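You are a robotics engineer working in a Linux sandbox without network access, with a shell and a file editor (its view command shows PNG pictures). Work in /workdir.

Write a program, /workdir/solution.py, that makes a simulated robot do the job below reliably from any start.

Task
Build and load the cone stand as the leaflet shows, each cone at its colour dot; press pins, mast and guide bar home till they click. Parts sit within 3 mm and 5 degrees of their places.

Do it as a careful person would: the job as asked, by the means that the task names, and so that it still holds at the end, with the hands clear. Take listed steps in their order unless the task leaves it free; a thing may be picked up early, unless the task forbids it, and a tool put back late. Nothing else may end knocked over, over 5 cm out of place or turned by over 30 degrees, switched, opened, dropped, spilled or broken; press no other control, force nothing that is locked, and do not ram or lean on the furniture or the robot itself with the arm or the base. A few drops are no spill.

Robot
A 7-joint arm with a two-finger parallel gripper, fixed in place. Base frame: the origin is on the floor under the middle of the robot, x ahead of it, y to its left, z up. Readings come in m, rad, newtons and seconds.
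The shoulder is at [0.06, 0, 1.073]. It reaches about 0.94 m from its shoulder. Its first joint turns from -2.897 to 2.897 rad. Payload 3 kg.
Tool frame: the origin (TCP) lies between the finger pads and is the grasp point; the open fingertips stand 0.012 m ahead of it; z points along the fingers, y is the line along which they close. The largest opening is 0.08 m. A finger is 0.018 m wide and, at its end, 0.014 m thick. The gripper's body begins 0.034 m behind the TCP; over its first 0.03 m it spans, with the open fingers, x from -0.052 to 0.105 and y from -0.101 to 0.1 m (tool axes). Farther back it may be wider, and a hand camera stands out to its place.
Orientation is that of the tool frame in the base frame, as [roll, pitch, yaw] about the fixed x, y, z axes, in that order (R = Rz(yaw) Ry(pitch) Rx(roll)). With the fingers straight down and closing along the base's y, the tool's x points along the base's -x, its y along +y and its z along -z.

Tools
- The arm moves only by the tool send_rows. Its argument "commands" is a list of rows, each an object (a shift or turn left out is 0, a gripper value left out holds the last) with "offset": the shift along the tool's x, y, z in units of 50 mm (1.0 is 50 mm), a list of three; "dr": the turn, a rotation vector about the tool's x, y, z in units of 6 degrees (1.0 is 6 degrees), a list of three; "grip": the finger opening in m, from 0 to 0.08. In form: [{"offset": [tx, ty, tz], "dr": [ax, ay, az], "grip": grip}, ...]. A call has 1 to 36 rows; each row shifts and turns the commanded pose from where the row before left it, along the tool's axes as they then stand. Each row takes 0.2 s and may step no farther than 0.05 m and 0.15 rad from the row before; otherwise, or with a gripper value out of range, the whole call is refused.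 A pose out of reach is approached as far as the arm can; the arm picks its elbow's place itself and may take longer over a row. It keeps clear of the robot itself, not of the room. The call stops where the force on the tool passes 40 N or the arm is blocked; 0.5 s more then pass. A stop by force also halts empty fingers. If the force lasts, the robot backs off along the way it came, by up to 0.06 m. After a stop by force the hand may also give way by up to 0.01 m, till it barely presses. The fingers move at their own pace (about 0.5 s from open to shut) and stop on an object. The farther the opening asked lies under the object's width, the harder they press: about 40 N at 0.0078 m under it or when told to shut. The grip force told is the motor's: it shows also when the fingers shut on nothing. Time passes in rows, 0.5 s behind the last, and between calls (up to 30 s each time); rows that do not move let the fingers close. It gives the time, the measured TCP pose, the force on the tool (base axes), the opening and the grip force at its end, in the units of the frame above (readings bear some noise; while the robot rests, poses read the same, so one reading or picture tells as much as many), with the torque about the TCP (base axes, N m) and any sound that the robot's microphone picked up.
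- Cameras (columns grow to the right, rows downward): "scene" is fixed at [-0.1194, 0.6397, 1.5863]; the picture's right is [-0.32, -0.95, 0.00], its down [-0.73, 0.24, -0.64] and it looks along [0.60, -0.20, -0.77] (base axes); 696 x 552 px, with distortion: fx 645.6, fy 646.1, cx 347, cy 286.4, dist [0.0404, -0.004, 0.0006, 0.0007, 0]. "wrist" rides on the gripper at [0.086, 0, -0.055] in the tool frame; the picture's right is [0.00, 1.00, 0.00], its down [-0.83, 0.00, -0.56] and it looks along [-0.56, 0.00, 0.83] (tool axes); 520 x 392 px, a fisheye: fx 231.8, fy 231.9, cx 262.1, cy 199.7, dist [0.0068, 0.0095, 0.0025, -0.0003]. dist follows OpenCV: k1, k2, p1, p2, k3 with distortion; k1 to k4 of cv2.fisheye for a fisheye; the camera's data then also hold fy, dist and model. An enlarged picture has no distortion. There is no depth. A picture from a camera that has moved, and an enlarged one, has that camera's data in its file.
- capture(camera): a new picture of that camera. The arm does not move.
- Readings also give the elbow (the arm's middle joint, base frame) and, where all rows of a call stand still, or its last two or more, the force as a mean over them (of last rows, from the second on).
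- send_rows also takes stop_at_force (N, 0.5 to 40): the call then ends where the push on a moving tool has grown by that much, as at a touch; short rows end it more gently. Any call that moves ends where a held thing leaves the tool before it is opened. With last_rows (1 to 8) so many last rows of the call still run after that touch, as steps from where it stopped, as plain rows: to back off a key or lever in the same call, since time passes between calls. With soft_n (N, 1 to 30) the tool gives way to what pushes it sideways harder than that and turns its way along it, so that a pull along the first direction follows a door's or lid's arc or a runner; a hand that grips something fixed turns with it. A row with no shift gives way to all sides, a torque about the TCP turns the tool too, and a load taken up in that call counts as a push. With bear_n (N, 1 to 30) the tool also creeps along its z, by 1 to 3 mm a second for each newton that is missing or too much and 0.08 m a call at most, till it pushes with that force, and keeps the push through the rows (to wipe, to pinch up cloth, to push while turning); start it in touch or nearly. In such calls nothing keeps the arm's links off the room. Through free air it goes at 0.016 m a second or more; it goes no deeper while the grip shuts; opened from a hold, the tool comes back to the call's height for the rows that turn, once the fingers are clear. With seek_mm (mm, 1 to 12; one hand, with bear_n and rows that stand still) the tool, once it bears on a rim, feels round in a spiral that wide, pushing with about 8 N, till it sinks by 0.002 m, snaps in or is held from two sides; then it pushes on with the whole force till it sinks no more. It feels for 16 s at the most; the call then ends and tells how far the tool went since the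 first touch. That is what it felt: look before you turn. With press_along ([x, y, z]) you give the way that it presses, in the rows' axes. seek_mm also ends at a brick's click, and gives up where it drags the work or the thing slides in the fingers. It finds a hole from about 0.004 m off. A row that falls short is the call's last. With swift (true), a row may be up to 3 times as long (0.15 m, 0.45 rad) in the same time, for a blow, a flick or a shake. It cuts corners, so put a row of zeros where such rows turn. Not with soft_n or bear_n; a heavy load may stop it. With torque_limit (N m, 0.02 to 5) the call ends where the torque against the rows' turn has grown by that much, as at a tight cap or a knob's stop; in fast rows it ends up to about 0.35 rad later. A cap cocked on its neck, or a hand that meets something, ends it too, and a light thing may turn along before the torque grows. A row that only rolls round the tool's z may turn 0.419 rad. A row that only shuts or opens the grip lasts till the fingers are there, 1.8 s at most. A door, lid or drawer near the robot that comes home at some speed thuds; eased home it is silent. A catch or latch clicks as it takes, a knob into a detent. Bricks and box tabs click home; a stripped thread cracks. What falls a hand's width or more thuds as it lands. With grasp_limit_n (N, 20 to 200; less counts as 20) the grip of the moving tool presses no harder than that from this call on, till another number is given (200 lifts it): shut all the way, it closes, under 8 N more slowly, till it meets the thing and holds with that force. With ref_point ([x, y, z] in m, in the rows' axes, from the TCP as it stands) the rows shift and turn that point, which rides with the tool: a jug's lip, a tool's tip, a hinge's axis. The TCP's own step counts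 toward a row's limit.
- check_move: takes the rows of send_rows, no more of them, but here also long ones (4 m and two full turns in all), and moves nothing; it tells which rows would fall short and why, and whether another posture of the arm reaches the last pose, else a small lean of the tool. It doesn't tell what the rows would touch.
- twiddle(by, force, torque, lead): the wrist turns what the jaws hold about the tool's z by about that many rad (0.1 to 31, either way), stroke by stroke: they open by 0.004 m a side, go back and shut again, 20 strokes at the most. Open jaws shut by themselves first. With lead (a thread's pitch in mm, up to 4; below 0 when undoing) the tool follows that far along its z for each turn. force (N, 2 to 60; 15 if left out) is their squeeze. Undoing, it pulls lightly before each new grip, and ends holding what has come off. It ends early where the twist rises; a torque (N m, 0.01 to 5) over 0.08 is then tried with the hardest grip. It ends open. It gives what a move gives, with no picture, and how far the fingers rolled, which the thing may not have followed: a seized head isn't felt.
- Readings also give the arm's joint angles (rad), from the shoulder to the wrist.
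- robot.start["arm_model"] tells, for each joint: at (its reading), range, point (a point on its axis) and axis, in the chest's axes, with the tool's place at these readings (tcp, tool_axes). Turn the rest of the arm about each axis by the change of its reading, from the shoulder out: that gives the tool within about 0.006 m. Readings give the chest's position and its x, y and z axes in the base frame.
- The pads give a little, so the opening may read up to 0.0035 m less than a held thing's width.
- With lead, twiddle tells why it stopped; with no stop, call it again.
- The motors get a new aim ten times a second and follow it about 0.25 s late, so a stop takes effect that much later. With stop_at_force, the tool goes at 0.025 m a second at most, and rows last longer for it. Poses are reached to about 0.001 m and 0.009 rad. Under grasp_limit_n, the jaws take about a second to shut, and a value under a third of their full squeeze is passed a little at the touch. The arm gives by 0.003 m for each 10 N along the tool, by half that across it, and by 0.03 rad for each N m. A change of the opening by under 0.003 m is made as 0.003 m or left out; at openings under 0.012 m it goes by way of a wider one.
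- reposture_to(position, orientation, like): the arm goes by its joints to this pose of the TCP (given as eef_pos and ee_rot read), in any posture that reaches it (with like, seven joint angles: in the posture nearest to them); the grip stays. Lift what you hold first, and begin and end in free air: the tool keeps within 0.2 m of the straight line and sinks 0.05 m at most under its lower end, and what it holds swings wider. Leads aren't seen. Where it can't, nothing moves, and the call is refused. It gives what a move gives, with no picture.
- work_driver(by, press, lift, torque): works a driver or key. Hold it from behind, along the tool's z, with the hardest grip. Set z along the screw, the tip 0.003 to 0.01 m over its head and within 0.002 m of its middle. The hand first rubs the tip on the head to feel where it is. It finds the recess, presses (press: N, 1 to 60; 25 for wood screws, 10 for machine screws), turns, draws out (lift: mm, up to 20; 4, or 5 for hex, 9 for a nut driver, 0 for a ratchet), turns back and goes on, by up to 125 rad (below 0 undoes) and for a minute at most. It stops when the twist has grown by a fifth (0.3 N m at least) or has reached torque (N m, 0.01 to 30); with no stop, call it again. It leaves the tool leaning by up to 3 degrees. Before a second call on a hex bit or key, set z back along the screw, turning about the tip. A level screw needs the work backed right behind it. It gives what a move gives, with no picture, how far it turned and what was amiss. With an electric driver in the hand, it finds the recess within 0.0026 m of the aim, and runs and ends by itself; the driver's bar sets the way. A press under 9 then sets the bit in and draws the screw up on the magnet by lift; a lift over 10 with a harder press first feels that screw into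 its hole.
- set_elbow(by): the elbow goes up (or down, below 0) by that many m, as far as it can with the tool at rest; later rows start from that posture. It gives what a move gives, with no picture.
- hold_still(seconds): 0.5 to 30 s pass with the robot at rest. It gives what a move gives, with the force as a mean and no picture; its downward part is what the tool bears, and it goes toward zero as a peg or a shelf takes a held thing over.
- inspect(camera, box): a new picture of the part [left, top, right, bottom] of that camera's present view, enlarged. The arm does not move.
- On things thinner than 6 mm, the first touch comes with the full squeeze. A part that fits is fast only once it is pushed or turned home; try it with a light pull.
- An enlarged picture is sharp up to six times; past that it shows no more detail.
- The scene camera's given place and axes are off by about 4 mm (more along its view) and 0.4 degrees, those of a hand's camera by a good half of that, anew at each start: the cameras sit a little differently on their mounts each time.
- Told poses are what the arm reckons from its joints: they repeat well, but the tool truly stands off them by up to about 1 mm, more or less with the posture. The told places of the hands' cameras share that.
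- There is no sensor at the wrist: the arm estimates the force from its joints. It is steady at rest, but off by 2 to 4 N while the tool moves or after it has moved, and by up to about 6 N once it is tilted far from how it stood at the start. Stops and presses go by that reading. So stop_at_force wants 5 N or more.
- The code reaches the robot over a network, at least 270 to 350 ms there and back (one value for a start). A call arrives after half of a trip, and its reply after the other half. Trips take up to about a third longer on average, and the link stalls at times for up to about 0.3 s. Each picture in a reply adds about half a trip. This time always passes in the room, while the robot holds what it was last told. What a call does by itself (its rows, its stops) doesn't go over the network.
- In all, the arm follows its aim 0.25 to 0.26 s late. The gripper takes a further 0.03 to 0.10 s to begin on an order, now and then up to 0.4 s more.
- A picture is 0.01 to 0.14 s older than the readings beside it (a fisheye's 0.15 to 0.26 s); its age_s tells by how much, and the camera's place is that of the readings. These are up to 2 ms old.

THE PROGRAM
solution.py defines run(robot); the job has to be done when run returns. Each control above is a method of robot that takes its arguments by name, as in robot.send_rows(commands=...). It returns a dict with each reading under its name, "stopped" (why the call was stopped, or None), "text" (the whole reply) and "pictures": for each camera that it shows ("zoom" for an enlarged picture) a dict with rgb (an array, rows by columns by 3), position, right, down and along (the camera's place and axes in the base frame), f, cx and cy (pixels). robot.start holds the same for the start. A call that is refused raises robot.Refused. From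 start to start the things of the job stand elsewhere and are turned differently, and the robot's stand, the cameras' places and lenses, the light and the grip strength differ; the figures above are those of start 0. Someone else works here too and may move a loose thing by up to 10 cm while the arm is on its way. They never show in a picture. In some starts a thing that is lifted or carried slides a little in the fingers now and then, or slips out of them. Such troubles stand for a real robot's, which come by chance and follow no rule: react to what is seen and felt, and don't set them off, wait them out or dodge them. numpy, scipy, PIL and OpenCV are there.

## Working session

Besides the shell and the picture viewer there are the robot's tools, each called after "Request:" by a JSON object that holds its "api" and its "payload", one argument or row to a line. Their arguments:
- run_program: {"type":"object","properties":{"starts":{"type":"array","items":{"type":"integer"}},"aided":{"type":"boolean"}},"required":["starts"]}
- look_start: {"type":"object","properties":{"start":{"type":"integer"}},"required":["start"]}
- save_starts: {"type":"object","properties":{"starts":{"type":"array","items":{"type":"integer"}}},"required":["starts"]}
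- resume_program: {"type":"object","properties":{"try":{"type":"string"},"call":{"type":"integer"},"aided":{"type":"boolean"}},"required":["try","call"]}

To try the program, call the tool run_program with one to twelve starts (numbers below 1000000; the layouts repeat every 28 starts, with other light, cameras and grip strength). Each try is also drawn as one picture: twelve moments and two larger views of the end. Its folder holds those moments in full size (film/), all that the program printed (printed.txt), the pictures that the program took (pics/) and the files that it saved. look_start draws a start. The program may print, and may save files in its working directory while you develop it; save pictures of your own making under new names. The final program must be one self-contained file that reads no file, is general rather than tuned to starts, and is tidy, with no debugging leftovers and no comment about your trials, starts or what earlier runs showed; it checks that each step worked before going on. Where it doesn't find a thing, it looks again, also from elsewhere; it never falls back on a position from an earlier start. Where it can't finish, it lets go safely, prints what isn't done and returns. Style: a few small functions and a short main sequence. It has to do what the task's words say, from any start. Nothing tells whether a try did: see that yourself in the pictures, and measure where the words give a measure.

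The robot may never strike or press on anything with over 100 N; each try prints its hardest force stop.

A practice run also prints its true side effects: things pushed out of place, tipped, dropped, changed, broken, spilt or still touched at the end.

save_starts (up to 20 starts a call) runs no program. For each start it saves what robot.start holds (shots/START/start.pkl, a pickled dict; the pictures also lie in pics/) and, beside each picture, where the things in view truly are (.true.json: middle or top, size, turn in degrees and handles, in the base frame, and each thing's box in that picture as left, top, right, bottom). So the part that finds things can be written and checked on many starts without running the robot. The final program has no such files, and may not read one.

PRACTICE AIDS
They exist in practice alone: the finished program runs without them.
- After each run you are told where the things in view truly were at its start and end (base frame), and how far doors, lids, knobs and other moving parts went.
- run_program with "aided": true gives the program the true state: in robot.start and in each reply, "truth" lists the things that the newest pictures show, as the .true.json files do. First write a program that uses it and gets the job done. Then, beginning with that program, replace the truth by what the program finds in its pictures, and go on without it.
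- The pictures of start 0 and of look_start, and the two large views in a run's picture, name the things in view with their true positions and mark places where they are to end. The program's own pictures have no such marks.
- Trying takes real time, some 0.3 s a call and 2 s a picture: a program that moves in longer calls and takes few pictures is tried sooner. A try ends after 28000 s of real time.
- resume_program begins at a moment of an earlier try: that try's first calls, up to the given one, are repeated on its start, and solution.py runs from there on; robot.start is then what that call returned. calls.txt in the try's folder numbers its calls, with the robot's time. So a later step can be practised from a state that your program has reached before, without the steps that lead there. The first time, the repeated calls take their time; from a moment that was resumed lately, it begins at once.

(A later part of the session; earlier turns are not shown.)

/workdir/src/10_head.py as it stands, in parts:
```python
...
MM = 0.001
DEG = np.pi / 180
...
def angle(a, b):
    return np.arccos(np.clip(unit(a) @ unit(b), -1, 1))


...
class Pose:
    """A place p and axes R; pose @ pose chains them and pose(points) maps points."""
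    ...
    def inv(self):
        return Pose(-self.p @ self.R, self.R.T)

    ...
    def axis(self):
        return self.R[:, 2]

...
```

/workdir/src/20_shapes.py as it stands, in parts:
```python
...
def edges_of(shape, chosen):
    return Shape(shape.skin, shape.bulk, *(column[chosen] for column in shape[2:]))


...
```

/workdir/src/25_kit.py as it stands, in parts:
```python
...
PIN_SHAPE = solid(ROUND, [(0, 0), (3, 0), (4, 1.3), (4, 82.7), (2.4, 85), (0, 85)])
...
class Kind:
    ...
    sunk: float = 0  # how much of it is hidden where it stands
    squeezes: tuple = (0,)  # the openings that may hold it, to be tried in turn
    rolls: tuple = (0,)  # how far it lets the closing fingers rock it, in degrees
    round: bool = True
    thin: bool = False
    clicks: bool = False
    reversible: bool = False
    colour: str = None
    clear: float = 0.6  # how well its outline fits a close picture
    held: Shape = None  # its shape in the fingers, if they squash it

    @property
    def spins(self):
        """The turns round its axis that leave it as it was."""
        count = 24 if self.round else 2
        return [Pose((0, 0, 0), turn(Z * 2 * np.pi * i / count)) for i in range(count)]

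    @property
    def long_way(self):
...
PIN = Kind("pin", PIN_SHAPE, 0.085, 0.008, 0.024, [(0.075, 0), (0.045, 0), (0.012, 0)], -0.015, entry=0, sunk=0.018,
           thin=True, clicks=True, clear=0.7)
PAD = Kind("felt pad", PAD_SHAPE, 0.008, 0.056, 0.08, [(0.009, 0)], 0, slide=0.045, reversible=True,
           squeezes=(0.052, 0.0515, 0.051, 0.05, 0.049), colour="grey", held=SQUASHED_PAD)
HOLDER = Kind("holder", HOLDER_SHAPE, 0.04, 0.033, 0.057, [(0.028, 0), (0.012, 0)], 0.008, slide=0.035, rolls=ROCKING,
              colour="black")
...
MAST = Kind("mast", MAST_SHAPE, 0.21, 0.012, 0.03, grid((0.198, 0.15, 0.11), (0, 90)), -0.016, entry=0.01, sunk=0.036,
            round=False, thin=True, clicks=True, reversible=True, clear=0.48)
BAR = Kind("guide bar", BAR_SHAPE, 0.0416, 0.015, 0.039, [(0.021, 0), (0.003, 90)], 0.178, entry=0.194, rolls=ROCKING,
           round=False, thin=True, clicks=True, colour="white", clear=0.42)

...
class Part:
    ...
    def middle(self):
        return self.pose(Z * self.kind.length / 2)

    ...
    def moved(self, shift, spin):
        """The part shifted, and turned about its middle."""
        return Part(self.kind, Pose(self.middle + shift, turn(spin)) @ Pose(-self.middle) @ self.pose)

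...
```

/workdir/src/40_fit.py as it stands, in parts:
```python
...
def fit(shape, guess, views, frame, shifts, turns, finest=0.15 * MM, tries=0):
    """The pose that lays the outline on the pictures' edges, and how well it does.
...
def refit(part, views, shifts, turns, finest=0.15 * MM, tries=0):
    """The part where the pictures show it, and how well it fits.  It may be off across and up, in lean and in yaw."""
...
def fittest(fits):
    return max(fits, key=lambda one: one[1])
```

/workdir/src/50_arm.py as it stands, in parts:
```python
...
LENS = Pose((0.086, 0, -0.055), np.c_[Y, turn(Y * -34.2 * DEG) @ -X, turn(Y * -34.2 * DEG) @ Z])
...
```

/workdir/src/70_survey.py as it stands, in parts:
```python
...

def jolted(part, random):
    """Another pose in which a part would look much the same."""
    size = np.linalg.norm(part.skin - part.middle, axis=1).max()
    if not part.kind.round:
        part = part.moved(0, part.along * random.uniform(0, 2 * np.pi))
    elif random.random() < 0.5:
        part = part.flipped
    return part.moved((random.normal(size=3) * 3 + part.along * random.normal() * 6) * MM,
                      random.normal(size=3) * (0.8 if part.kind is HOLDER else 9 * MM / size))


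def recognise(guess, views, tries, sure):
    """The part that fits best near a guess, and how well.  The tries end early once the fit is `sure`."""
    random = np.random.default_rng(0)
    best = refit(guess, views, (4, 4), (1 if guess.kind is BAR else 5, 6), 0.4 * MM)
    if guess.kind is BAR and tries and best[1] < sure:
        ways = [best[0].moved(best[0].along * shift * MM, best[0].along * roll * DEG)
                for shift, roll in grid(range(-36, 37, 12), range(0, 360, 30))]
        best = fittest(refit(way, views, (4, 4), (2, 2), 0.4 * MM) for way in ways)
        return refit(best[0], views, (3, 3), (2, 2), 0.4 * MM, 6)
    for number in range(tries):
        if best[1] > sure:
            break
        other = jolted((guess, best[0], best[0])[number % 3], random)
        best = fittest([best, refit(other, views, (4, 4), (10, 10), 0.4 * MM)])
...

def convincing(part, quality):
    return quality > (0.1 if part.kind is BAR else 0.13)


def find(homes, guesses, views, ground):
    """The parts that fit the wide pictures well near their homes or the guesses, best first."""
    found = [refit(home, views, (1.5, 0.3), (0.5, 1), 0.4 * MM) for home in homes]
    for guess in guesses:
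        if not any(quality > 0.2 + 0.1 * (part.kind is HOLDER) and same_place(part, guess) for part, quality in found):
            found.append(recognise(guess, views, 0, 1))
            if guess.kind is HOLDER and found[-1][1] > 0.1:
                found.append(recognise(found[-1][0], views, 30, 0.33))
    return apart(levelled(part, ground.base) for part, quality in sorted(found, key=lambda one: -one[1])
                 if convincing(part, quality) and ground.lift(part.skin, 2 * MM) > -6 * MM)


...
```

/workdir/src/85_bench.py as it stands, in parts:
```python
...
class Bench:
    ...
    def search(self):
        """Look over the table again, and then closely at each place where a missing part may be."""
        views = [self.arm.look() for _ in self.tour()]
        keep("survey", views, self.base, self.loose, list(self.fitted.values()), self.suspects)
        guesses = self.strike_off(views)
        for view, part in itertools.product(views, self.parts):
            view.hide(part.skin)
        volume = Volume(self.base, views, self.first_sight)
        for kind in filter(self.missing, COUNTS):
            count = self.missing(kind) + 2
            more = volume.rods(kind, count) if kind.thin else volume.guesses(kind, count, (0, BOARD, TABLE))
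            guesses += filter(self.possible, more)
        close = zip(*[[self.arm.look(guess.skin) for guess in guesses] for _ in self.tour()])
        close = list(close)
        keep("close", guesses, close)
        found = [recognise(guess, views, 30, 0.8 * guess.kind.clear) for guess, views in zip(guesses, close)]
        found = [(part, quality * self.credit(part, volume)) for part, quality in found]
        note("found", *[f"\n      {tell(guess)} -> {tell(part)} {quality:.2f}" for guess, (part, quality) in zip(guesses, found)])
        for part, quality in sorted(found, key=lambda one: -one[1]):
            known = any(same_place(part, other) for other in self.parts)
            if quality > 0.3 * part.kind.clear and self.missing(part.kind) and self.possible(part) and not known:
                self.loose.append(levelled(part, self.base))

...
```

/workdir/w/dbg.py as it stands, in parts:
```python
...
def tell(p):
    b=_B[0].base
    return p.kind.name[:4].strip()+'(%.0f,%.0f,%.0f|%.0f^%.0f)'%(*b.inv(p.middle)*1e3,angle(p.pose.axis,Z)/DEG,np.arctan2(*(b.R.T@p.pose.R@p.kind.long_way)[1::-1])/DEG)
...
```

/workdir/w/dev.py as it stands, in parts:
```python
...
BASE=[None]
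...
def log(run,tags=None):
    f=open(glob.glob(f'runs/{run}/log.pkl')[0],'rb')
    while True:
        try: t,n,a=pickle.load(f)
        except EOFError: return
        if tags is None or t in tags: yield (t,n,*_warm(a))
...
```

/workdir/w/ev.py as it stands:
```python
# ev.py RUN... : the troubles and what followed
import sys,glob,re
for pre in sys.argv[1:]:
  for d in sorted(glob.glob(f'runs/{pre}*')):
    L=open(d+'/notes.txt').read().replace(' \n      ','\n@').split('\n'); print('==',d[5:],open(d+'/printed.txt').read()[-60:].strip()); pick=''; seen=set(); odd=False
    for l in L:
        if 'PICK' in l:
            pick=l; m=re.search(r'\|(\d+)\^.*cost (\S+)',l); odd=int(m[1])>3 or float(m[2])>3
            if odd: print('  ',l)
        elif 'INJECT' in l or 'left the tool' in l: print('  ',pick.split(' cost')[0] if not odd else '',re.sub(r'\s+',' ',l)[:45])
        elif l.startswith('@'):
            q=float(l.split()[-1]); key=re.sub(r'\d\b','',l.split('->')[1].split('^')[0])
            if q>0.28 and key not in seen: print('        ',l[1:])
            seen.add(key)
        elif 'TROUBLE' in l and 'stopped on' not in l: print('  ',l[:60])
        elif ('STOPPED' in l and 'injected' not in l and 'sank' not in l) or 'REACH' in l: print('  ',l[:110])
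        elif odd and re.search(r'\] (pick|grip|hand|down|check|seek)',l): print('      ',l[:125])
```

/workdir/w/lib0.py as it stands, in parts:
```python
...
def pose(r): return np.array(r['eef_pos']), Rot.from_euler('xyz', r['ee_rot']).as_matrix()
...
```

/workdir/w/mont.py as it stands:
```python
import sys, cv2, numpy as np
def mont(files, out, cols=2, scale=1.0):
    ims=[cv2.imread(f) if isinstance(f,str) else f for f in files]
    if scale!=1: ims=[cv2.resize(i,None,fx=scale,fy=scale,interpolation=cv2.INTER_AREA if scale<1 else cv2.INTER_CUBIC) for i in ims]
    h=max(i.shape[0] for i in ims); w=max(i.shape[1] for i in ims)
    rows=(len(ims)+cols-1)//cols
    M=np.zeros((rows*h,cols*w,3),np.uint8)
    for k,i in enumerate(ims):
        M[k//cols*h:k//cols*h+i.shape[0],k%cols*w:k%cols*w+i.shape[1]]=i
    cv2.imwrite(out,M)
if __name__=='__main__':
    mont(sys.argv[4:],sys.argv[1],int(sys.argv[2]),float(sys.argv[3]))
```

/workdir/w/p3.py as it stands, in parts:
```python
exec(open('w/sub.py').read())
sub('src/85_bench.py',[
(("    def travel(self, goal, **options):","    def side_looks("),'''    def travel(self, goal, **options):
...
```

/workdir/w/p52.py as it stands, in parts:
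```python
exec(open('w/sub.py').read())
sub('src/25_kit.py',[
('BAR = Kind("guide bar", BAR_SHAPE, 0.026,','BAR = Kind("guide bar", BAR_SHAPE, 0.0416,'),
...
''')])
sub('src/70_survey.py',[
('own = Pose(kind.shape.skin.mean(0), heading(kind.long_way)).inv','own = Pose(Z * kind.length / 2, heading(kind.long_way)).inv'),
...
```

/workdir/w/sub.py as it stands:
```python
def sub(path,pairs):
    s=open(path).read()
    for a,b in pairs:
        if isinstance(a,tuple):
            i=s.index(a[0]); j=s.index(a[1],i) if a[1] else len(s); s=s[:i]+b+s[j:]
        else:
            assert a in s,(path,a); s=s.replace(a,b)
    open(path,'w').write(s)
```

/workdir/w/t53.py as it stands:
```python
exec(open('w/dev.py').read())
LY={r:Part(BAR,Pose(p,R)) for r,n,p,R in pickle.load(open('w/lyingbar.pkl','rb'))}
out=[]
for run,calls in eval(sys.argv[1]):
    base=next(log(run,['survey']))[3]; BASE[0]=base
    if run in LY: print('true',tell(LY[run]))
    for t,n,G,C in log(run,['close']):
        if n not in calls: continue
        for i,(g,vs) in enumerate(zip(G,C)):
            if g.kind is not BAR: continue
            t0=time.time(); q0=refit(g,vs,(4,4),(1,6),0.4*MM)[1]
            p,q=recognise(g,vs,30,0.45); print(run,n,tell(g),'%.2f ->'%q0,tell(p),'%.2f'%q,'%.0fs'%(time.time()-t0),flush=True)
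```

```bash
cd /workdir && cat > w/p53.py <<'EOF'
exec(open('w/sub.py').read())
sub('src/25_kit.py',[
('''    clear: float = 0.6  # how well its outline fits a close picture
''','''    clear: float = 0.6  # how well its outline fits a close picture
    sure: float = 0.48  # a fit in pictures from farther off that leaves no doubt
'''),
('thin=True, clicks=True, clear=0.7)','thin=True, clicks=True, clear=0.7, sure=0.56)'),
('reversible=True, clear=0.48)','reversible=True, clear=0.48, sure=0.38)'),
('colour="white", clear=0.42)','colour="white", clear=0.42, sure=0.5)'),
])
sub('src/70_survey.py',[
(('def jolted(','def convincing('),'''def jolted(part, random):
    """Another pose in which a part would look much the same."""
    kind, size = part.kind, np.linalg.norm(part.skin - part.middle, axis=1).max()
    sway, slide = {HOLDER: (0.8, 6), BAR: (0.01, 18)}.get(kind, (9 * MM / size, 6))
    if not kind.round:
        part = part.moved(0, part.along * random.uniform(0, 2 * np.pi))
    elif random.random() < 0.5:
        part = part.flipped
    return part.moved((random.normal(size=3) * 3 + part.along * random.normal() * slide) * MM, random.normal(size=3) * sway)


def recognise(guess, views, sure):
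    """The part that fits best near a guess, and how well.  The tries end once the fit is `sure`."""
    random, bar = np.random.default_rng(0), guess.kind is BAR
    best = refit(guess, views, (4, 4), (1 if bar else 5, 6), 0.4 * MM)
    for number in range(150 if bar and best[1] > 0.15 else 30):
        if best[1] >= sure:
            break
        other = jolted((guess, best[0], best[0])[number % 3], random)
        best = fittest([best, refit(other, views, (4, 4), (2, 2) if bar else (10, 10), 0.4 * MM)])
    return best


'''),
('recognise(guess, views, 0, 1)','recognise(guess, views, 0)'),
('recognise(found[-1][0], views, 30, 0.33)','recognise(found[-1][0], views, 0.33)'),
])
sub('src/85_bench.py',[('recognise(guess, views, 30, 0.8 * guess.kind.clear)','recognise(guess, views, guess.kind.sure)')])
EOF
python3 w/p53.py; sed -i 's/recognise(g,vs,30,0.45)/recognise(g,vs,0.5)/' w/t53.py
(python3 w/t53.py "[('037_start113',(261,535,567,613)),('037_start118',(474,540,959))]" > w/o1.txt 2>&1 &  python3 w/t53.py "[('037_start119',(391,564,709,749)),('037_start118',(885,993))]" > w/o2.txt 2>&1; wait); cat w/o1.txt w/o2.txt | cut -c10-
```

```text
113 261 guid(-18,157,-1|0^5) 0.35 -> guid(-19,176,0|133^9) 0.42 47s
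113 261 guid(240,-90,-1|0^0) 0.01 -> guid(134,-59,11|39^-13) 0.08 10s
113 261 guid(-21,189,-12|2^-169) 0.33 -> guid(-24,186,-19|113^-170) 0.63 25s
113 535 guid(-23,181,-23|166^8) 0.35 -> guid(-24,186,-19|113^10) 0.58 2s
113 535 guid(-20,188,-10|1^11) 0.25 -> guid(-23,186,-19|117^10) 0.53 1s
113 567 guid(-23,184,-20|158^10) 0.38 -> guid(-24,186,-19|113^10) 0.57 2s
113 567 guid(-22,191,-14|2^-169) 0.31 -> guid(-24,186,-19|113^-171) 0.56 36s
113 613 guid(-21,189,-11|2^10) 0.32 -> guid(-23,185,-19|117^9) 0.52 1s
(-30,127,3|93^180)
118 474 guid(-29,135,-1|0^-0) 0.33 -> guid(-31,125,2|89^-0) 0.64 18s
118 474 guid(240,-90,-1|0^-0) 0.02 -> guid(100,-41,-6|59^-8) 0.10 10s
118 474 guid(-25,125,7|0^180) 0.36 -> guid(-109,125,2|91^180) 0.51 21s
118 474 guid(-56,125,6|3^-2) 0.32 -> guid(-30,125,2|89^-0) 0.65 24s
118 540 guid(-39,128,-3|27^180) 0.35 -> guid(-30,126,1|89^180) 0.64 7s
118 540 guid(240,-90,-1|0^-0) 0.02 -> guid(133,-48,0|10^-11) 0.09 10s
118 540 guid(-36,125,7|0^180) 0.35 -> guid(-30,125,1|90^180) 0.62 2s
118 540 guid(-92,-187,-23|3^-0) 0.13 -> guid(-90,-193,-27|173^0) 0.24 11s
118 540 guid(-34,-187,-22|2^0) 0.17 -> guid(-30,-191,-34|172^0) 0.26 43s
118 959 guid(-24,124,6|29^178) 0.28 -> guid(-30,126,2|89^180) 0.50 1s
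118 959 guid(-31,126,6|1^-0) 0.28 -> guid(-30,126,2|89^-0) 0.50 24s
(-32,160,-14|102^-0)
119 391 guid(-31,134,-1|0^0) 0.36 -> guid(-32,160,-16|100^-1) 0.69 8s
119 391 guid(240,-90,-1|0^0) 0.01 -> guid(263,-90,-9|103^-0) 0.01 9s
119 391 guid(-33,161,-12|0^-1) 0.38 -> guid(-32,159,-16|100^-0) 0.68 2s
119 391 guid(1,165,-20|8^5) 0.28 -> guid(-32,159,-16|100^-0) 0.69 20s
119 391 guid(-70,166,-19|6^176) 0.28 -> guid(-32,159,-17|100^179) 0.66 7s
119 564 guid(-19,160,-22|25^-0) 0.29 -> guid(-32,160,-16|100^-0) 0.61 3s
119 564 guid(-35,161,-12|0^180) 0.34 -> guid(-32,159,-16|100^180) 0.58 9s
119 564 guid(-4,160,-12|0^179) 0.28 -> guid(-32,159,-16|100^180) 0.60 6s
119 709 guid(-43,158,-15|24^178) 0.27 -> guid(-3,159,-17|100^179) 0.55 2s
119 709 guid(-1,160,-12|2^178) 0.33 -> guid(-4,159,-16|100^179) 0.56 17s
119 709 guid(31,162,-14|4^-176) 0.29 -> guid(-4,159,-17|101^180) 0.53 11s
119 709 guid(-37,165,-21|4^177) 0.27 -> guid(-4,159,-16|100^179) 0.57 16s
119 749 guid(-49,166,-22|127^177) 0.29 -> guid(-4,159,-16|100^179) 0.60 5s
119 749 guid(1,158,-9|0^179) 0.34 -> guid(-4,159,-16|101^179) 0.56 1s
119 749 guid(35,161,-13|0^-180) 0.32 -> guid(-4,159,-16|100^179) 0.59 22s
(-30,127,3|93^180)
118 885 guid(-30,127,-1|37^180) 0.31 -> guid(-30,125,2|89^180) 0.50 5s
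118 885 guid(-33,126,6|0^-0) 0.28 -> guid(-30,125,2|89^-0) 0.50 31s
118 885 guid(-21,-42,12|2^-1) 0.25 -> guid(1,-44,-5|64^-0) 0.32 52s
118 885 guid(-76,127,4|11^-5) 0.20 -> guid(-30,125,2|89^-0) 0.51 17s
118 993 guid(-30,125,0|21^-0) 0.29 -> guid(-30,126,2|89^-0) 0.50 6s
118 993 guid(-33,123,14|8^177) 0.23 -> guid(-30,125,1|90^180) 0.50 13s
```

```bash
cd /workdir && cat > w/t54.py <<'EOF'
exec(open('w/dev.py').read())
def margin(part,views,cut=0.038,fine=0.15):
    out=[]
    for one in (part,part.flipped):
        keep=np.abs(PIN_SHAPE.at[:,2]-0.0425)>cut
        if abs(one.pose.axis[2])>0.95: keep&=one.pose(PIN_SHAPE.at)[:,2]>one.middle[2]
        out.append(fit(edges_of(PIN_SHAPE,keep),one.pose,views,Pose(one.middle,one.pose.R),(0.3,0.3,0.7),(0.3,0.3,0),fine*MM,tries=4)[1])
    return out
if 't54' in sys.argv[0]:
  for d in sorted(glob.glob('runs/03[67]*')):
    run=d[5:]; base=next(log(run,['survey']))[3]; BASE[0]=base
    print(run,*['%d:%d/%d'%(n,*np.multiply(margin(b,vs),100)) for t,n,vs,a,b in log(run,['check']) if a.kind is PIN and a.upright],flush=True)
EOF
python3 w/t54.py; python3 w/ev.py 037_start122 | head -50
```

```text
036_start114 97:64/35 116:64/36 191:64/35 210:64/35
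036_start61 37:60/33 53:58/32 72:60/32 88:61/32
036_start68 39:63/33 55:63/33 73:62/33 89:64/32
036_start69 37:65/34 53:63/33 72:60/32 89:62/32
036_start85 37:57/31 56:58/32 75:56/30 92:59/33
036_start95 34:59/32 53:61/34 72:59/30 91:62/33
037_start112 34:62/34 51:62/34 70:61/33 88:63/34
037_start113 34:64/33 49:63/33 69:64/34 88:64/34
037_start115 37:63/35 53:62/34 70:62/35 86:64/35
037_start116 39:58/30 57:61/31 73:57/27 89:62/31
037_start118 36:58/32 55:57/31 71:58/32 238:38/23 254:59/34
037_start119 38:59/35 55:62/35 72:61/33 88:63/35
037_start121 35:63/35 54:62/34 70:63/33 89:63/34
037_start122 39:64/36 56:64/35 214:40/23 233:61/34 336:29/31 358:39/57 383:38/56 405:40/59 430:37/57 452:41/59 476:38/56 501:38/55 523:38/55 547:38/56 570:39/58 595:36/52 662:39/57 684:38/55 709:38/54 734:36/55 756:40/58 781:41/59 804:38/55 826:41/59 851:38/54 876:41/60
== 037_start122 ple cone, yellow cone, teal cone, red cone, mast, guide bar
   [56] PICK pin(-35,-102,20|0^-151) [61] INJECT 3 of 10
         pin(11,-60,-3|67^42) -> pin(12,-58,-4|70^46) 0.51
   [106] PICK pin(-134,-102,20|0^-178) [111] INJECT 7 of 12
         pin(37,0,4|84^-145) -> pin(36,-1,3|92^-147) 0.57
         pin(31,-41,11|120^-139) -> pin(12,-58,-4|69^46) 0.56
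   [176] PICK pin(36,-1,4|90^-147) cost 4.30 rise 10 33 0
       [181] pick q 0.63 [-0.6 -0.3 -0. ] 0.8274
       [184] grip 0.0065 37.3 [ 1.6 -0.3 -1.5]
       [188] hand q 0.39 0.50 [-2.9  0.3  3.1] [-2.8  0.1  1.1] [ -4.2 -11.1   0.4] 0.0065 36.8
       [192] hand q 0.52 0.54 [ 1.3 -0.3 -0.8] [ 1.3 -0.3 -0.7] [-0.8  0.7 -0. ] 0.0065 36.5
       [198] check q 0.41 [ 2.  -0.5 -1. ] [57.3  0.   1.2]
   [198] PICK pin(12,-58,-4|69^46) cost 3.62 rise 9 46 39
       [203] pick q 0.44 [-0.3 -1.2 -0.1] 0.8501
       [206] grip 0.0067 36.9 [-0.6  0.4 -2.2]
       [208] hand q 0.63 0.63 [-0.8  0.1  1.3] [0.1 0.2 0.8] [-0.1  0.8 -0. ] 0.0067 37.0
       [211] down 2.1 of 0.0 [-0.   0.7] [-3.0, 0.0, 7.7] False 165 31
       [214] check q 0.62 [0.  0.4 1.2] [ 0.3  0.5 57.3]
   [233] PICK pin(332,-30,-18|90^0) cost 5.40 rise 13 0 50
       [238] pick q 0.57 [-1.3 -1.6  0.4] 0.5343
       [241] grip 0.0067 37.8 [-2.   1.7 -2.4]
       [246] hand q 0.53 0.53 [ 2.7 -0.  -1.3] [-0.9  0.1  1.5] [-0.2 -3.6 -0. ] 0.0067 37.4
       [249] seek None
       [249] down 10.3 of 0.0 [-2.3  0.5] [-1.5, 0.0, 8.9] False 180 37
       [253] hand q 0.50 0.51 [-2.1 -0.  -0.8] [ 0.7  0.1 -2.9] [-0.1  2.8 -0. ] 0.0065 37.3
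       [259] seek None
       [259] down 9.5 of 0.0 [-3.8 -1.7] [-0.7, 0.4, 7.9] False -179 39
       [263] hand q 0.56 0.56 [ 1.1  0.2 -2.7] [-0.3 -2.  -1.6] [ 2.3 -1.5  0. ] 0.0065 37.5
       [266] down 11.0 of 0.0 [-0.3 -0.2] [-1.8, -0.5, 2.1] False 180 38
   [266] TROUBLE it does not go in
         pin(332,-30,-18|90^0) -> pin(338,-33,-19|89^180) 0.43
   [309] PICK pin(338,-33,-18|90^180) cost 2.77 rise 10 180 0
       [314] pick q 0.37 [1.5 1.3 1. ] 0.2783
   [314] PICK pin(338,-31,-18|88^-2) cost 5.58 rise 12 -2 48
       [320] pick q 0.52 [-1.9 -1.1  0.7] 1.2013
       [323] grip 0.0065 37.0 [-0.9  0.8 -2.8]
       [328] hand q 0.56 0.56 [ 1.5 -0.  -0.1] [-0.   0.7  1.1] [-0.8 -1.5 -0. ] 0.0065 36.8
       [333] down -2.0 of 0.0 [0.5 0.4] [-0.8, 0.3, 1.0] False -180 39
       [336] check q 0.53 [-0.4  0.4 -1.2] [ 1.2  0.1 57.3]
   [353]   STOPPED stopped in row 2: the force on the tool passed its limit at 43 N (the readings are from after 
   [377]   STOPPED stopped in row 2: the force on the tool passed its limit at 42 N (the readings are from after 
   [383] PICK pin(116,3,26|4^110) cost 1.62 rise 0 90 4
       [385] pick q 0.60 [-0.3  0.1  0.4] 0.3172
       [388] grip 0.0076 37.3 [0.1 0.5 0. ]
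       [390] hand q 0.63 0.63 [ 4.3  0.1 -2.2] [ 0.2 -0.1 -2.3] [ 0.1 -3.2 -0. ] 0.0076 36.9
       [392] down 0.7 of 0.0 [0.4 0.3] [-2.2, -1.2, 1.9] False 90 3
   [400]   STOPPED stopped in row 2: the force on the tool passed its limit at 43 N (the readings are from after 
       [405] check q 0.60 [ 0.6  0.1 -0.8] [-0.1  0.7 57.3]
   [425]   STOPPED stopped in row 2: the force on the tool passed its limit at 43 N (the readings are from after 
   [430] PICK pin(116,3,26|4^105) cost 1.62 rise 0 90 4Exception ignored on flushing sys.stdout:
BrokenPipeError: [Errno 32] Broken pipe
```

```bash
cd /workdir && cat > w/t55.py <<'EOF'
exec(open('w/dev.py').read())
np.set_printoptions(precision=1)
for d in sorted(glob.glob('runs/03[567]*')):
    run=d[5:]; last=None
    for x in log(run,['pick','hand']):
        t,n,vs,a,b=x
        if t=='pick': first=True; continue
        tool=vs[0].told@LENS.inv; load=Part(a.kind,tool.inv@a.pose); kind=a.kind
        if not first or kind in (PAD,BAR): continue
        first=False
        tilt=angle(load.pose.axis,-Z)/DEG; rot=Rotation.from_matrix((tool.inv@b.pose).R@load.pose.R.T).as_rotvec()/DEG
        if tilt<25 and np.linalg.norm(rot)<2.5: continue
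        pivot=Pose(load.pose(Z*load.pose.inv.p[2])); s=''
        for sway in (0.2,1,6):
            turns=(1.5,sway,0) if kind.round else (0.3,sway,0.5)
            p,q=fit(kind.shape,a.pose,vs,tool@pivot,(1.5,.5,3),turns,tries=12); new=tool.inv@p
            s+=' | %.2f %s %s'%(q,(new(Z*load.pose.inv.p[2])-pivot.p)[::2]*1e3,Rotation.from_matrix(new.R@load.pose.R.T).as_rotvec()[:2]/DEG)
        print(run[2:].replace('_start','/'),n,kind.name[:4],'t%.0f'%tilt,'x%.0f'%(load.pose.axis[0]*9),s,flush=True)
EOF
python3 w/t55.py
```

```text
5/64 247 hold t50 x-7  | 0.62 [-0.2  0.2] [ 0.7 -0.2] | 0.63 [-0.1  0.1] [ 0.5 -0.1] | 0.60 [ 0.9 -1.3] [ 0.6 -3.2]
5/66 98 pin t30 x-4  | 0.67 [-0.6  0.1] [-0.1 -0. ] | 0.67 [-0.3 -0. ] [-0.1 -0.3] | 0.69 [ 0.6 -0.6] [ 0.1 -1.1]
5/66 437 red  t30 x-5  | 0.53 [0.  0.4] [-0.6  0. ] | 0.53 [0.4 0.3] [-0.6 -0.4] | 0.54 [0.4 0.3] [-0.5 -0.4]
6/61 196 mast t40 x-6  | 0.53 [ 1.3 -0.7] [0. 0.] | 0.53 [ 0.5 -0.3] [0.  0.3] | 0.53 [ 0.5 -0.3] [0.2 0.3]
6/61 209 hold t11 x-2  | 0.68 [-0.2  0.2] [3.8 0. ] | 0.68 [-0.3  0.3] [3.8 0.4] | 0.68 [-0.3  0.3] [3.8 0.4]
6/61 349 mast t40 x-6  | 0.39 [ 0.6 -0.6] [-0.1 -0.1] | 0.40 [-0.8  0. ] [0.2 0.3] | 0.40 [-0.9  0.1] [0.2 0.4]
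6/85 346 red  t53 x-7  | 0.20 [1.1 5.2] [-0.8 -0.2] | 0.21 [1.4 5.1] [-0.8 -0.8] | 0.40 [-8.4  1.7] [-0.8 -0.8]
7/113 320 teal t30 x4  | 0.58 [-0.   0.1] [ 0.1 -0. ] | 0.59 [ 0.2 -0.1] [ 0.1 -0.2] | 0.59 [ 0.2 -0.1] [ 0.1 -0.2]
7/113 468 red  t50 x-7  | 0.45 [-0.4  1.1] [-2.5 -0.1] | 0.46 [-0.4  1.1] [-2.6  0. ] | 0.46 [-0.4  1.1] [-2.5 -0. ]
7/116 498 hold t50 x-7  | 0.62 [ 0.1 -0. ] [ 0.9 -0.1] | 0.63 [ 0. -0.] [ 0.9 -0.3] | 0.62 [ 0.1 -0.1] [ 0.9 -0.2]
7/118 214 pin t90 x-9  | 0.46 [ 0.4 -0.3] [-1.  -0.1] | 0.47 [ 0.4 -0.2] [-1.  -0.3] | 0.47 [ 0.4 -0.2] [-0.9 -0.3]
7/118 233 pin t40 x-6  | 0.63 [ 0.3 -0. ] [ 0.6 -0. ] | 0.64 [ 0.6 -0.2] [ 0.6 -0.5] | 0.64 [ 1.6 -0.7] [ 0.6 -1.7]
7/118 752 purp t90 x-9  | 0.35 [0.2 0.2] [-0.6  0. ] | 0.40 [0.4 0.2] [-0.6  0.5] | 0.41 [0.4 0.3] [-0.3  0.5]
7/118 767 purp t60 x8  | 0.80 [-0.5  0.1] [-0.9  0.4] | 0.81 [-0.6  0.1] [-0.6  0.3] | 0.81 [-0.6  0.1] [-0.6  0.3]
7/121 351 hold t50 x-7  | 0.61 [ 0.4 -0.3] [ 2.2 -0.4] | 0.60 [ 0.1 -0.2] [ 1.1 -0.4] | 0.61 [ 0.1 -0.3] [ 0.4 -0.9]
7/122 188 pin t90 x9  | 0.38 [-0.4  0.3] [-0.3  0.2] | 0.38 [-0.5  0.4] [0.5 0. ] | 0.38 [-0.8  0.7] [ 1.4 -0.8]
7/122 208 pin t30 x-4  | 0.63 [0.  0.8] [-0.1  0. ] | 0.64 [0.7 0.5] [-0.1 -0.5] | 0.63 [-0.8  1.3] [-0.1  0.8]
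7/122 246 pin t40 x-6  | 0.51 [-0.2 -0.1] [-0.  -0.2] | 0.52 [ 0.3 -0.3] [-0.2 -0.6] | 0.53 [ 2.6 -1.4] [-0.2 -3.5]
7/122 328 pin t40 x-6  | 0.54 [0.4 0.5] [-0.7 -0. ] | 0.55 [0.7 0.3] [-0.7 -0.4] | 0.56 [ 1.6 -0.1] [-0.8 -1.6]
7/122 365 pin t0 x-0  | 0.61 [-0.9  1. ] [-0.1  0. ] | 0.61 [0.6 0.2] [-0.1 -0.7] | 0.63 [ 4.  -1.3] [ 0.1 -2.7]
7/122 390 pin t0 x-0  | 0.58 [-1.1  0.4] [-0.1 -0.1] | 0.60 [ 2.1 -1. ] [ 0.2 -2. ] | 0.63 [ 4.3 -2.2] [ 0.1 -3.2]
7/122 437 pin t0 x-0  | 0.57 [-1.7  0.8] [-0.1 -0.1] | 0.59 [ 2.1 -1.2] [ 0.  -2.1] | 0.61 [ 3.7 -1.7] [ 0.1 -3.1]
7/122 459 pin t0 x-0  | 0.60 [-1.5  1.1] [-0.1 -0.1] | 0.62 [ 1.3 -0.1] [ 0.2 -1.8] | 0.64 [ 4.2 -1.7] [ 0.  -3.2]
7/122 508 pin t0 x0  | 0.57 [-2.3  1.3] [-0.2 -0.2] | 0.59 [ 0.3 -0.1] [-0.2 -1.6] | 0.61 [ 4.1 -1.8] [ 0.  -3.7]
7/122 554 pin t1 x-0  | 0.55 [-3.2  1.1] [ 0.  -0.4] | 0.60 [ 0.7 -1. ] [-0.  -2.5] | 0.61 [ 2.8 -1.9] [ 0.  -3.7]
7/122 646 pin t1 x-0  | 0.59 [-1.   0.9] [-0.1  0. ] | 0.61 [ 2.1 -0.5] [ 0.2 -1.7] | 0.63 [ 4.2 -1.5] [ 0.1 -2.9]
7/122 691 pin t0 x0  | 0.57 [-2.7  1.3] [ 0.1 -0.3] | 0.60 [ 0.8 -0.5] [-0.  -2.1] | 0.61 [ 4.6 -2.3] [ 0.1 -4.2]
7/122 811 pin t0 x0  | 0.57 [-2.4  1.1] [ 0.1 -0.3] | 0.60 [ 0.9 -0.7] [-0.1 -2. ] | 0.61 [ 4.5 -2.3] [ 0.1 -4. ]
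7/122 833 pin t0 x0  | 0.59 [-2.4  1.5] [-0.1 -0.1] | 0.60 [ 1.5 -0.4] [ 0.2 -2.3] | 0.63 [ 4.4 -1.9] [ 0.1 -3.8]
7/122 858 pin t0 x0  | 0.53 [-2.7 -2.3] [-0.1 -0. ] | 0.60 [ 0.3 -0.8] [-0.1 -3.1] | 0.62 [ 4.1 -2.5] [ 0.1 -5.2]
```

```bash
cd /workdir && grep -H "passed its limit" runs/03[567]*/notes.txt | grep -v start122 | cut -c1-150; grep -c "PICK felt" runs/03[67]*/notes.txt | tr '\n' ' '; grep -n -A8 "PICK felt" runs/037_start112/notes.txt | cut -c1-170 | head -60
```

```text
runs/037_start112/notes.txt:[94]   STOPPED stopped in row 3: the force on the tool passed its limit at 79 N (the readings are from after the stop); th
runs/037_start112/notes.txt:[232]   STOPPED stopped in row 2: the force on the tool passed its limit at 40 N (the readings are from after the stop); t
runs/036_start114/notes.txt:6 runs/036_start61/notes.txt:4 runs/036_start68/notes.txt:4 runs/036_start69/notes.txt:6 runs/036_start85/notes.txt:4 runs/036_start95/notes.txt:4 runs/037_start112/notes.txt:4 runs/037_start113/notes.txt:4 runs/037_start115/notes.txt:4 runs/037_start116/notes.txt:4 runs/037_start118/notes.txt:4 runs/037_start119/notes.txt:4 runs/037_start121/notes.txt:6 runs/037_start122/notes.txt:0 46:[88] PICK felt(328,39,-11|0^-76) cost 0.69 rise 0 59 0
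47-[90] pick q 0.69 [-1.5 -0.4  0. ] 0.187
48-[93]   STOPPED stopped in row 4: the held thing left the tool; the commanded pose is now the measured one
49-[94]   STOPPED stopped in row 3: the force on the tool passed its limit at 79 N (the readings are from after the stop); the commanded pose is now the measured one
50-[97]   EMPTY 0.0524
51-[100]   STOPPED stopped in row 4: the held thing left the tool; the commanded pose is now the measured one
52-[103]   EMPTY 0.0513
53-[106]   STOPPED stopped in row 2: the held thing left the tool; the commanded pose is now the measured one
54-[108] grip 0.0502 2.4 [-0.5  0.2  0.2]
--
58:[115] PICK felt(236,39,-11|0^139) cost 0.70 rise 0 79 0
59-[117] pick q 0.73 [-1.9  0.3  0.2] 0.1644
60-[120]   STOPPED stopped in row 4: the held thing left the tool; the commanded pose is now the measured one
61-[122] grip 0.0508 1.6 [-0.4  0.4  1. ]
62-[124] hand q 0.59 0.59 [-0.4 -0.   0.3] [-0.3 -0.   0.3] [-0.1  0.   0. ] 0.0508 1.5
63-[128] down 31.3 of 31.0 [-0.5 -0.4] [0.4, -0.2, -0.8] False 120 1
64-[131] check q 0.73 [-0.8 -0.2 -0.1] [-0.  -0.2 57.3]
65:[131] PICK felt(328,129,-11|0^176) cost 1.78 rise 0 56 10
66-[133] pick q 0.66 [-2.8  0.7  0.3] 0.2289
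67-[137] grip 0.0524 1.3 [ 0.5 -0.1  0.2]
68-[139] hand q 0.50 0.50 [ 0.1 -0.1  0.3] [ 0.1 -0.1  0.3] [-0.1 -0.1  0. ] 0.0524 1.4
69-[141] down 32.2 of 31.8 [0.1 0.4] [1.0, 0.1, -0.8] False 30 10
70-[144] check q 0.73 [-0.6 -0.4 -0. ] [-0.  -0.1 57.3]
71:[144] PICK felt(235,129,-11|0^-99) cost 1.78 rise 0 141 10
72-[146] pick q 0.67 [-1.5 -0.4  0.2] 0.1513
73-[149]   STOPPED stopped in row 2: the held thing left the tool; the commanded pose is now the measured one
74-[151] grip 0.0512 1.7 [-0.2  0.5 -0.4]
75-[153] hand q 0.50 0.50 [-0.1  0.   0.1] [-0.  -0.   0.1] [ 0.4  0.3 -0.1] 0.0512 2.1
76-[155] down 32.2 of 32.3 [0.3 0. ] [-0.1, 0.9, 0.4] False 120 10
77-[158] check q 0.72 [-0.8  0.1 -0.2] [-0.1 -0.1 57.3]
78-[158] PICK hold(161,-81,-2|0^-3) cost 0.13 rise 0 79 0
79-[160] pick q 0.66 [-0.9 -0.1 -0. ] 0.5046
```

```bash
cd /workdir && cat > w/t56.py <<'EOF'
exec(open('w/t54.py').read().split("if 't54'")[0])
for d in sorted(glob.glob('runs/03[567]*')+glob.glob('runs/01[5-9]*')):
    run=d[5:]
    try: base=next(log(run,['survey']))[3]; BASE[0]=base
    except Exception: continue
    for x in log(run,['close','pick','check']):
        if x[0]=='close':
            for g,vs in zip(*x[2:4]):
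                if g.kind is PIN and not g.upright and x[1]<340:
                    p,q=recognise(g,vs,0.56)
                    if q>0.35 and not p.upright:
                        p,q=refit(p,vs,(1,1),(1,1),0.2*MM,4)
                        print(run,x[1],'close',tell(p),np.round(base.inv.R@p.pose.axis,1),'%.2f'%q,*['%d/%d'%tuple(np.multiply(margin(p,vs,c,f),100)) for c,f in ((0.038,0.15),(0.038,0.25),(0.0395,0.2))],flush=True)
        elif x[4].kind is PIN and not x[4].upright:
            p,vs=x[4],x[2]; print(run,x[1],x[0],tell(p),np.round(base.inv.R@p.pose.axis,1),*['%d/%d'%tuple(np.multiply(margin(p,vs,c,f),100)) for c,f in ((0.038,0.15),(0.038,0.25),(0.0395,0.2))],flush=True)
EOF
timeout 550 python3 w/t56.py 2>&1 | tail -50
```

```text
019_start39 314 check pin(329,-30,-18|90^0) [1. 0. 0.] 46/40 44/42 43/39
019_start39 376 pick pin(83,21,3|91^-107) [-0.3 -1.  -0. ] 41/48 45/50 43/48
019_start39 380 pick pin(81,18,4|90^73) [ 0.3  1.  -0. ] 54/33 50/36 53/34
019_start39 442 pick pin(81,19,4|90^73) [0.3 1.  0. ] 50/31 49/34 50/33
019_start39 504 pick pin(81,19,4|90^73) [0.3 1.  0. ] 50/31 51/35 51/34
019_start39 566 pick pin(80,20,4|90^73) [0.3 1.  0. ] 53/31 53/35 55/33
019_start40 74 close pin(-68,-159,-22|77^92) [-0.   1.   0.2] 0.42 23/24 33/31 28/27
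019_start40 130 close pin(-118,3,38|176^-83) [ 0.  -0.1 -1. ] 0.48 29/57 39/65 34/62
019_start40 130 close pin(-24,-149,-21|90^0) [ 1.  0. -0.] 0.30 19/12 23/16 21/14
019_start40 219 close pin(94,-22,4|90^40) [0.8 0.6 0. ] 0.58 41/35 49/46 45/41
019_start40 221 pick pin(95,-22,4|90^40) [0.8 0.6 0. ] 45/35 45/37 43/34
019_start40 285 close pin(58,-45,-0|90^0) [ 1.  0. -0.] 0.35 7/7 10/10 7/7
019_start40 285 close pin(4,-0,16|69^-180) [-0.9 -0.   0.4] 0.55 34/25 41/35 37/29
019_start40 288 pick pin(3,-1,18|68^-180) [-0.9 -0.   0.4] 15/13 17/14 15/13
019_start40 352 pick pin(0,0,8|83^-180) [-1.  -0.   0.1] 40/23 41/28 39/24
019_start40 362 check pin(180,-90,-18|90^-90) [ 0. -1. -0.] 41/29 44/33 45/31
019_start40 364 pick pin(-71,-161,-19|77^91) [-0.   1.   0.2] 9/12 14/15 10/15
019_start40 366 pick pin(180,-91,-18|90^-90) [ 0. -1.  0.] 58/40 59/45 56/40
019_start40 400 pick pin(-68,-162,-20|102^-88) [ 0.  -1.  -0.2] 41/29 43/29 44/29
019_start40 412 check pin(210,-91,-18|90^-90) [ 0. -1. -0.] 46/32 49/39 49/36
019_start40 414 pick pin(210,-91,-18|90^-90) [ 0. -1. -0.] 58/41 60/45 58/40
035_start66 91 close pin(-46,-53,-1|66^62) [0.4 0.8 0.4] 0.47 33/22 39/29 36/26
035_start66 91 close pin(-2,-45,-0|90^0) [1. 0. 0.] 0.33 14/11 19/16 17/13
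035_start66 93 pick pin(-46,-54,-1|66^62) [0.4 0.8 0.4] 39/26 40/28 39/28
035_start86 113 close pin(39,1,28|178^-107) [-0. -0. -1.] 0.43 27/43 34/50 31/47
037_start118 119 close pin(38,74,-6|73^-113) [-0.4 -0.9  0.3] 0.46 30/33 41/42 36/38
037_start118 124 pick pin(38,74,-6|73^-113) [-0.4 -0.9  0.3] 34/42 38/40 36/40
037_start118 158 close pin(38,74,-6|73^-113) [-0.4 -0.9  0.3] 0.45 28/32 40/41 34/36
037_start118 158 close pin(38,74,-6|73^-113) [-0.4 -0.9  0.3] 0.43 26/32 38/41 32/37
037_start118 163 pick pin(38,74,-6|73^-113) [-0.4 -0.9  0.3] 34/41 39/40 36/38
037_start118 197 close pin(38,74,-7|73^-113) [-0.4 -0.9  0.3] 0.46 31/31 42/40 37/36
037_start118 197 close pin(38,74,-6|73^-113) [-0.4 -0.9  0.3] 0.45 30/30 41/39 36/35
037_start118 202 pick pin(38,74,-6|73^-113) [-0.4 -0.9  0.3] 33/39 37/38 36/37
037_start118 207 pick pin(38,74,-7|107^67) [ 0.4  0.9 -0.3] 32/33 34/37 31/36
037_start118 220 check pin(241,-89,-19|89^-45) [ 0.7 -0.7  0. ] 29/38 29/39 28/41
037_start118 227 pick pin(241,-89,-18|90^-45) [ 0.7 -0.7 -0. ] 49/33 55/35 53/35
037_start122 106 close pin(12,-58,-4|70^46) [0.7 0.7 0.3] 0.46 29/21 35/30 31/25
037_start122 176 close pin(12,-58,-4|70^46) [0.7 0.7 0.3] 0.45 28/21 35/30 32/25
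037_start122 176 close pin(35,-1,4|91^-147) [-0.8 -0.5 -0. ] 0.45 27/28 39/41 33/34
037_start122 176 close pin(12,-58,-4|70^46) [0.7 0.7 0.3] 0.45 28/21 35/31 31/26
037_start122 176 close pin(71,-45,-1|93^179) [-1.  0. -0.] 0.27 11/10 15/15 13/13
037_start122 176 close pin(12,-58,-4|70^46) [0.7 0.7 0.3] 0.50 32/22 41/32 37/27
037_start122 181 pick pin(35,-1,4|90^-147) [-0.8 -0.5  0. ] 51/45 56/44 54/44
037_start122 198 check pin(332,-30,-18|89^0) [1. 0. 0.] 35/33 37/31 39/33
037_start122 203 pick pin(12,-59,-4|69^46) [0.7 0.7 0.4] 28/19 32/19 30/20
037_start122 238 pick pin(331,-32,-18|89^-0) [ 1. -0.  0.] 36/38 44/42 40/40
037_start122 309 close pin(338,-33,-20|89^180) [-1.  0.  0.] 0.26 11/9 17/15 13/11
037_start122 309 close pin(338,-33,-19|89^180) [-1.  0.  0.] 0.27 12/10 18/15 14/12
037_start122 314 pick pin(339,-32,-17|90^180) [-1.  0.  0.] 24/28 29/38 26/32
037_start122 320 pick pin(336,-32,-17|87^-2) [ 1. -0.  0.] 35/35 46/40 40/37
```

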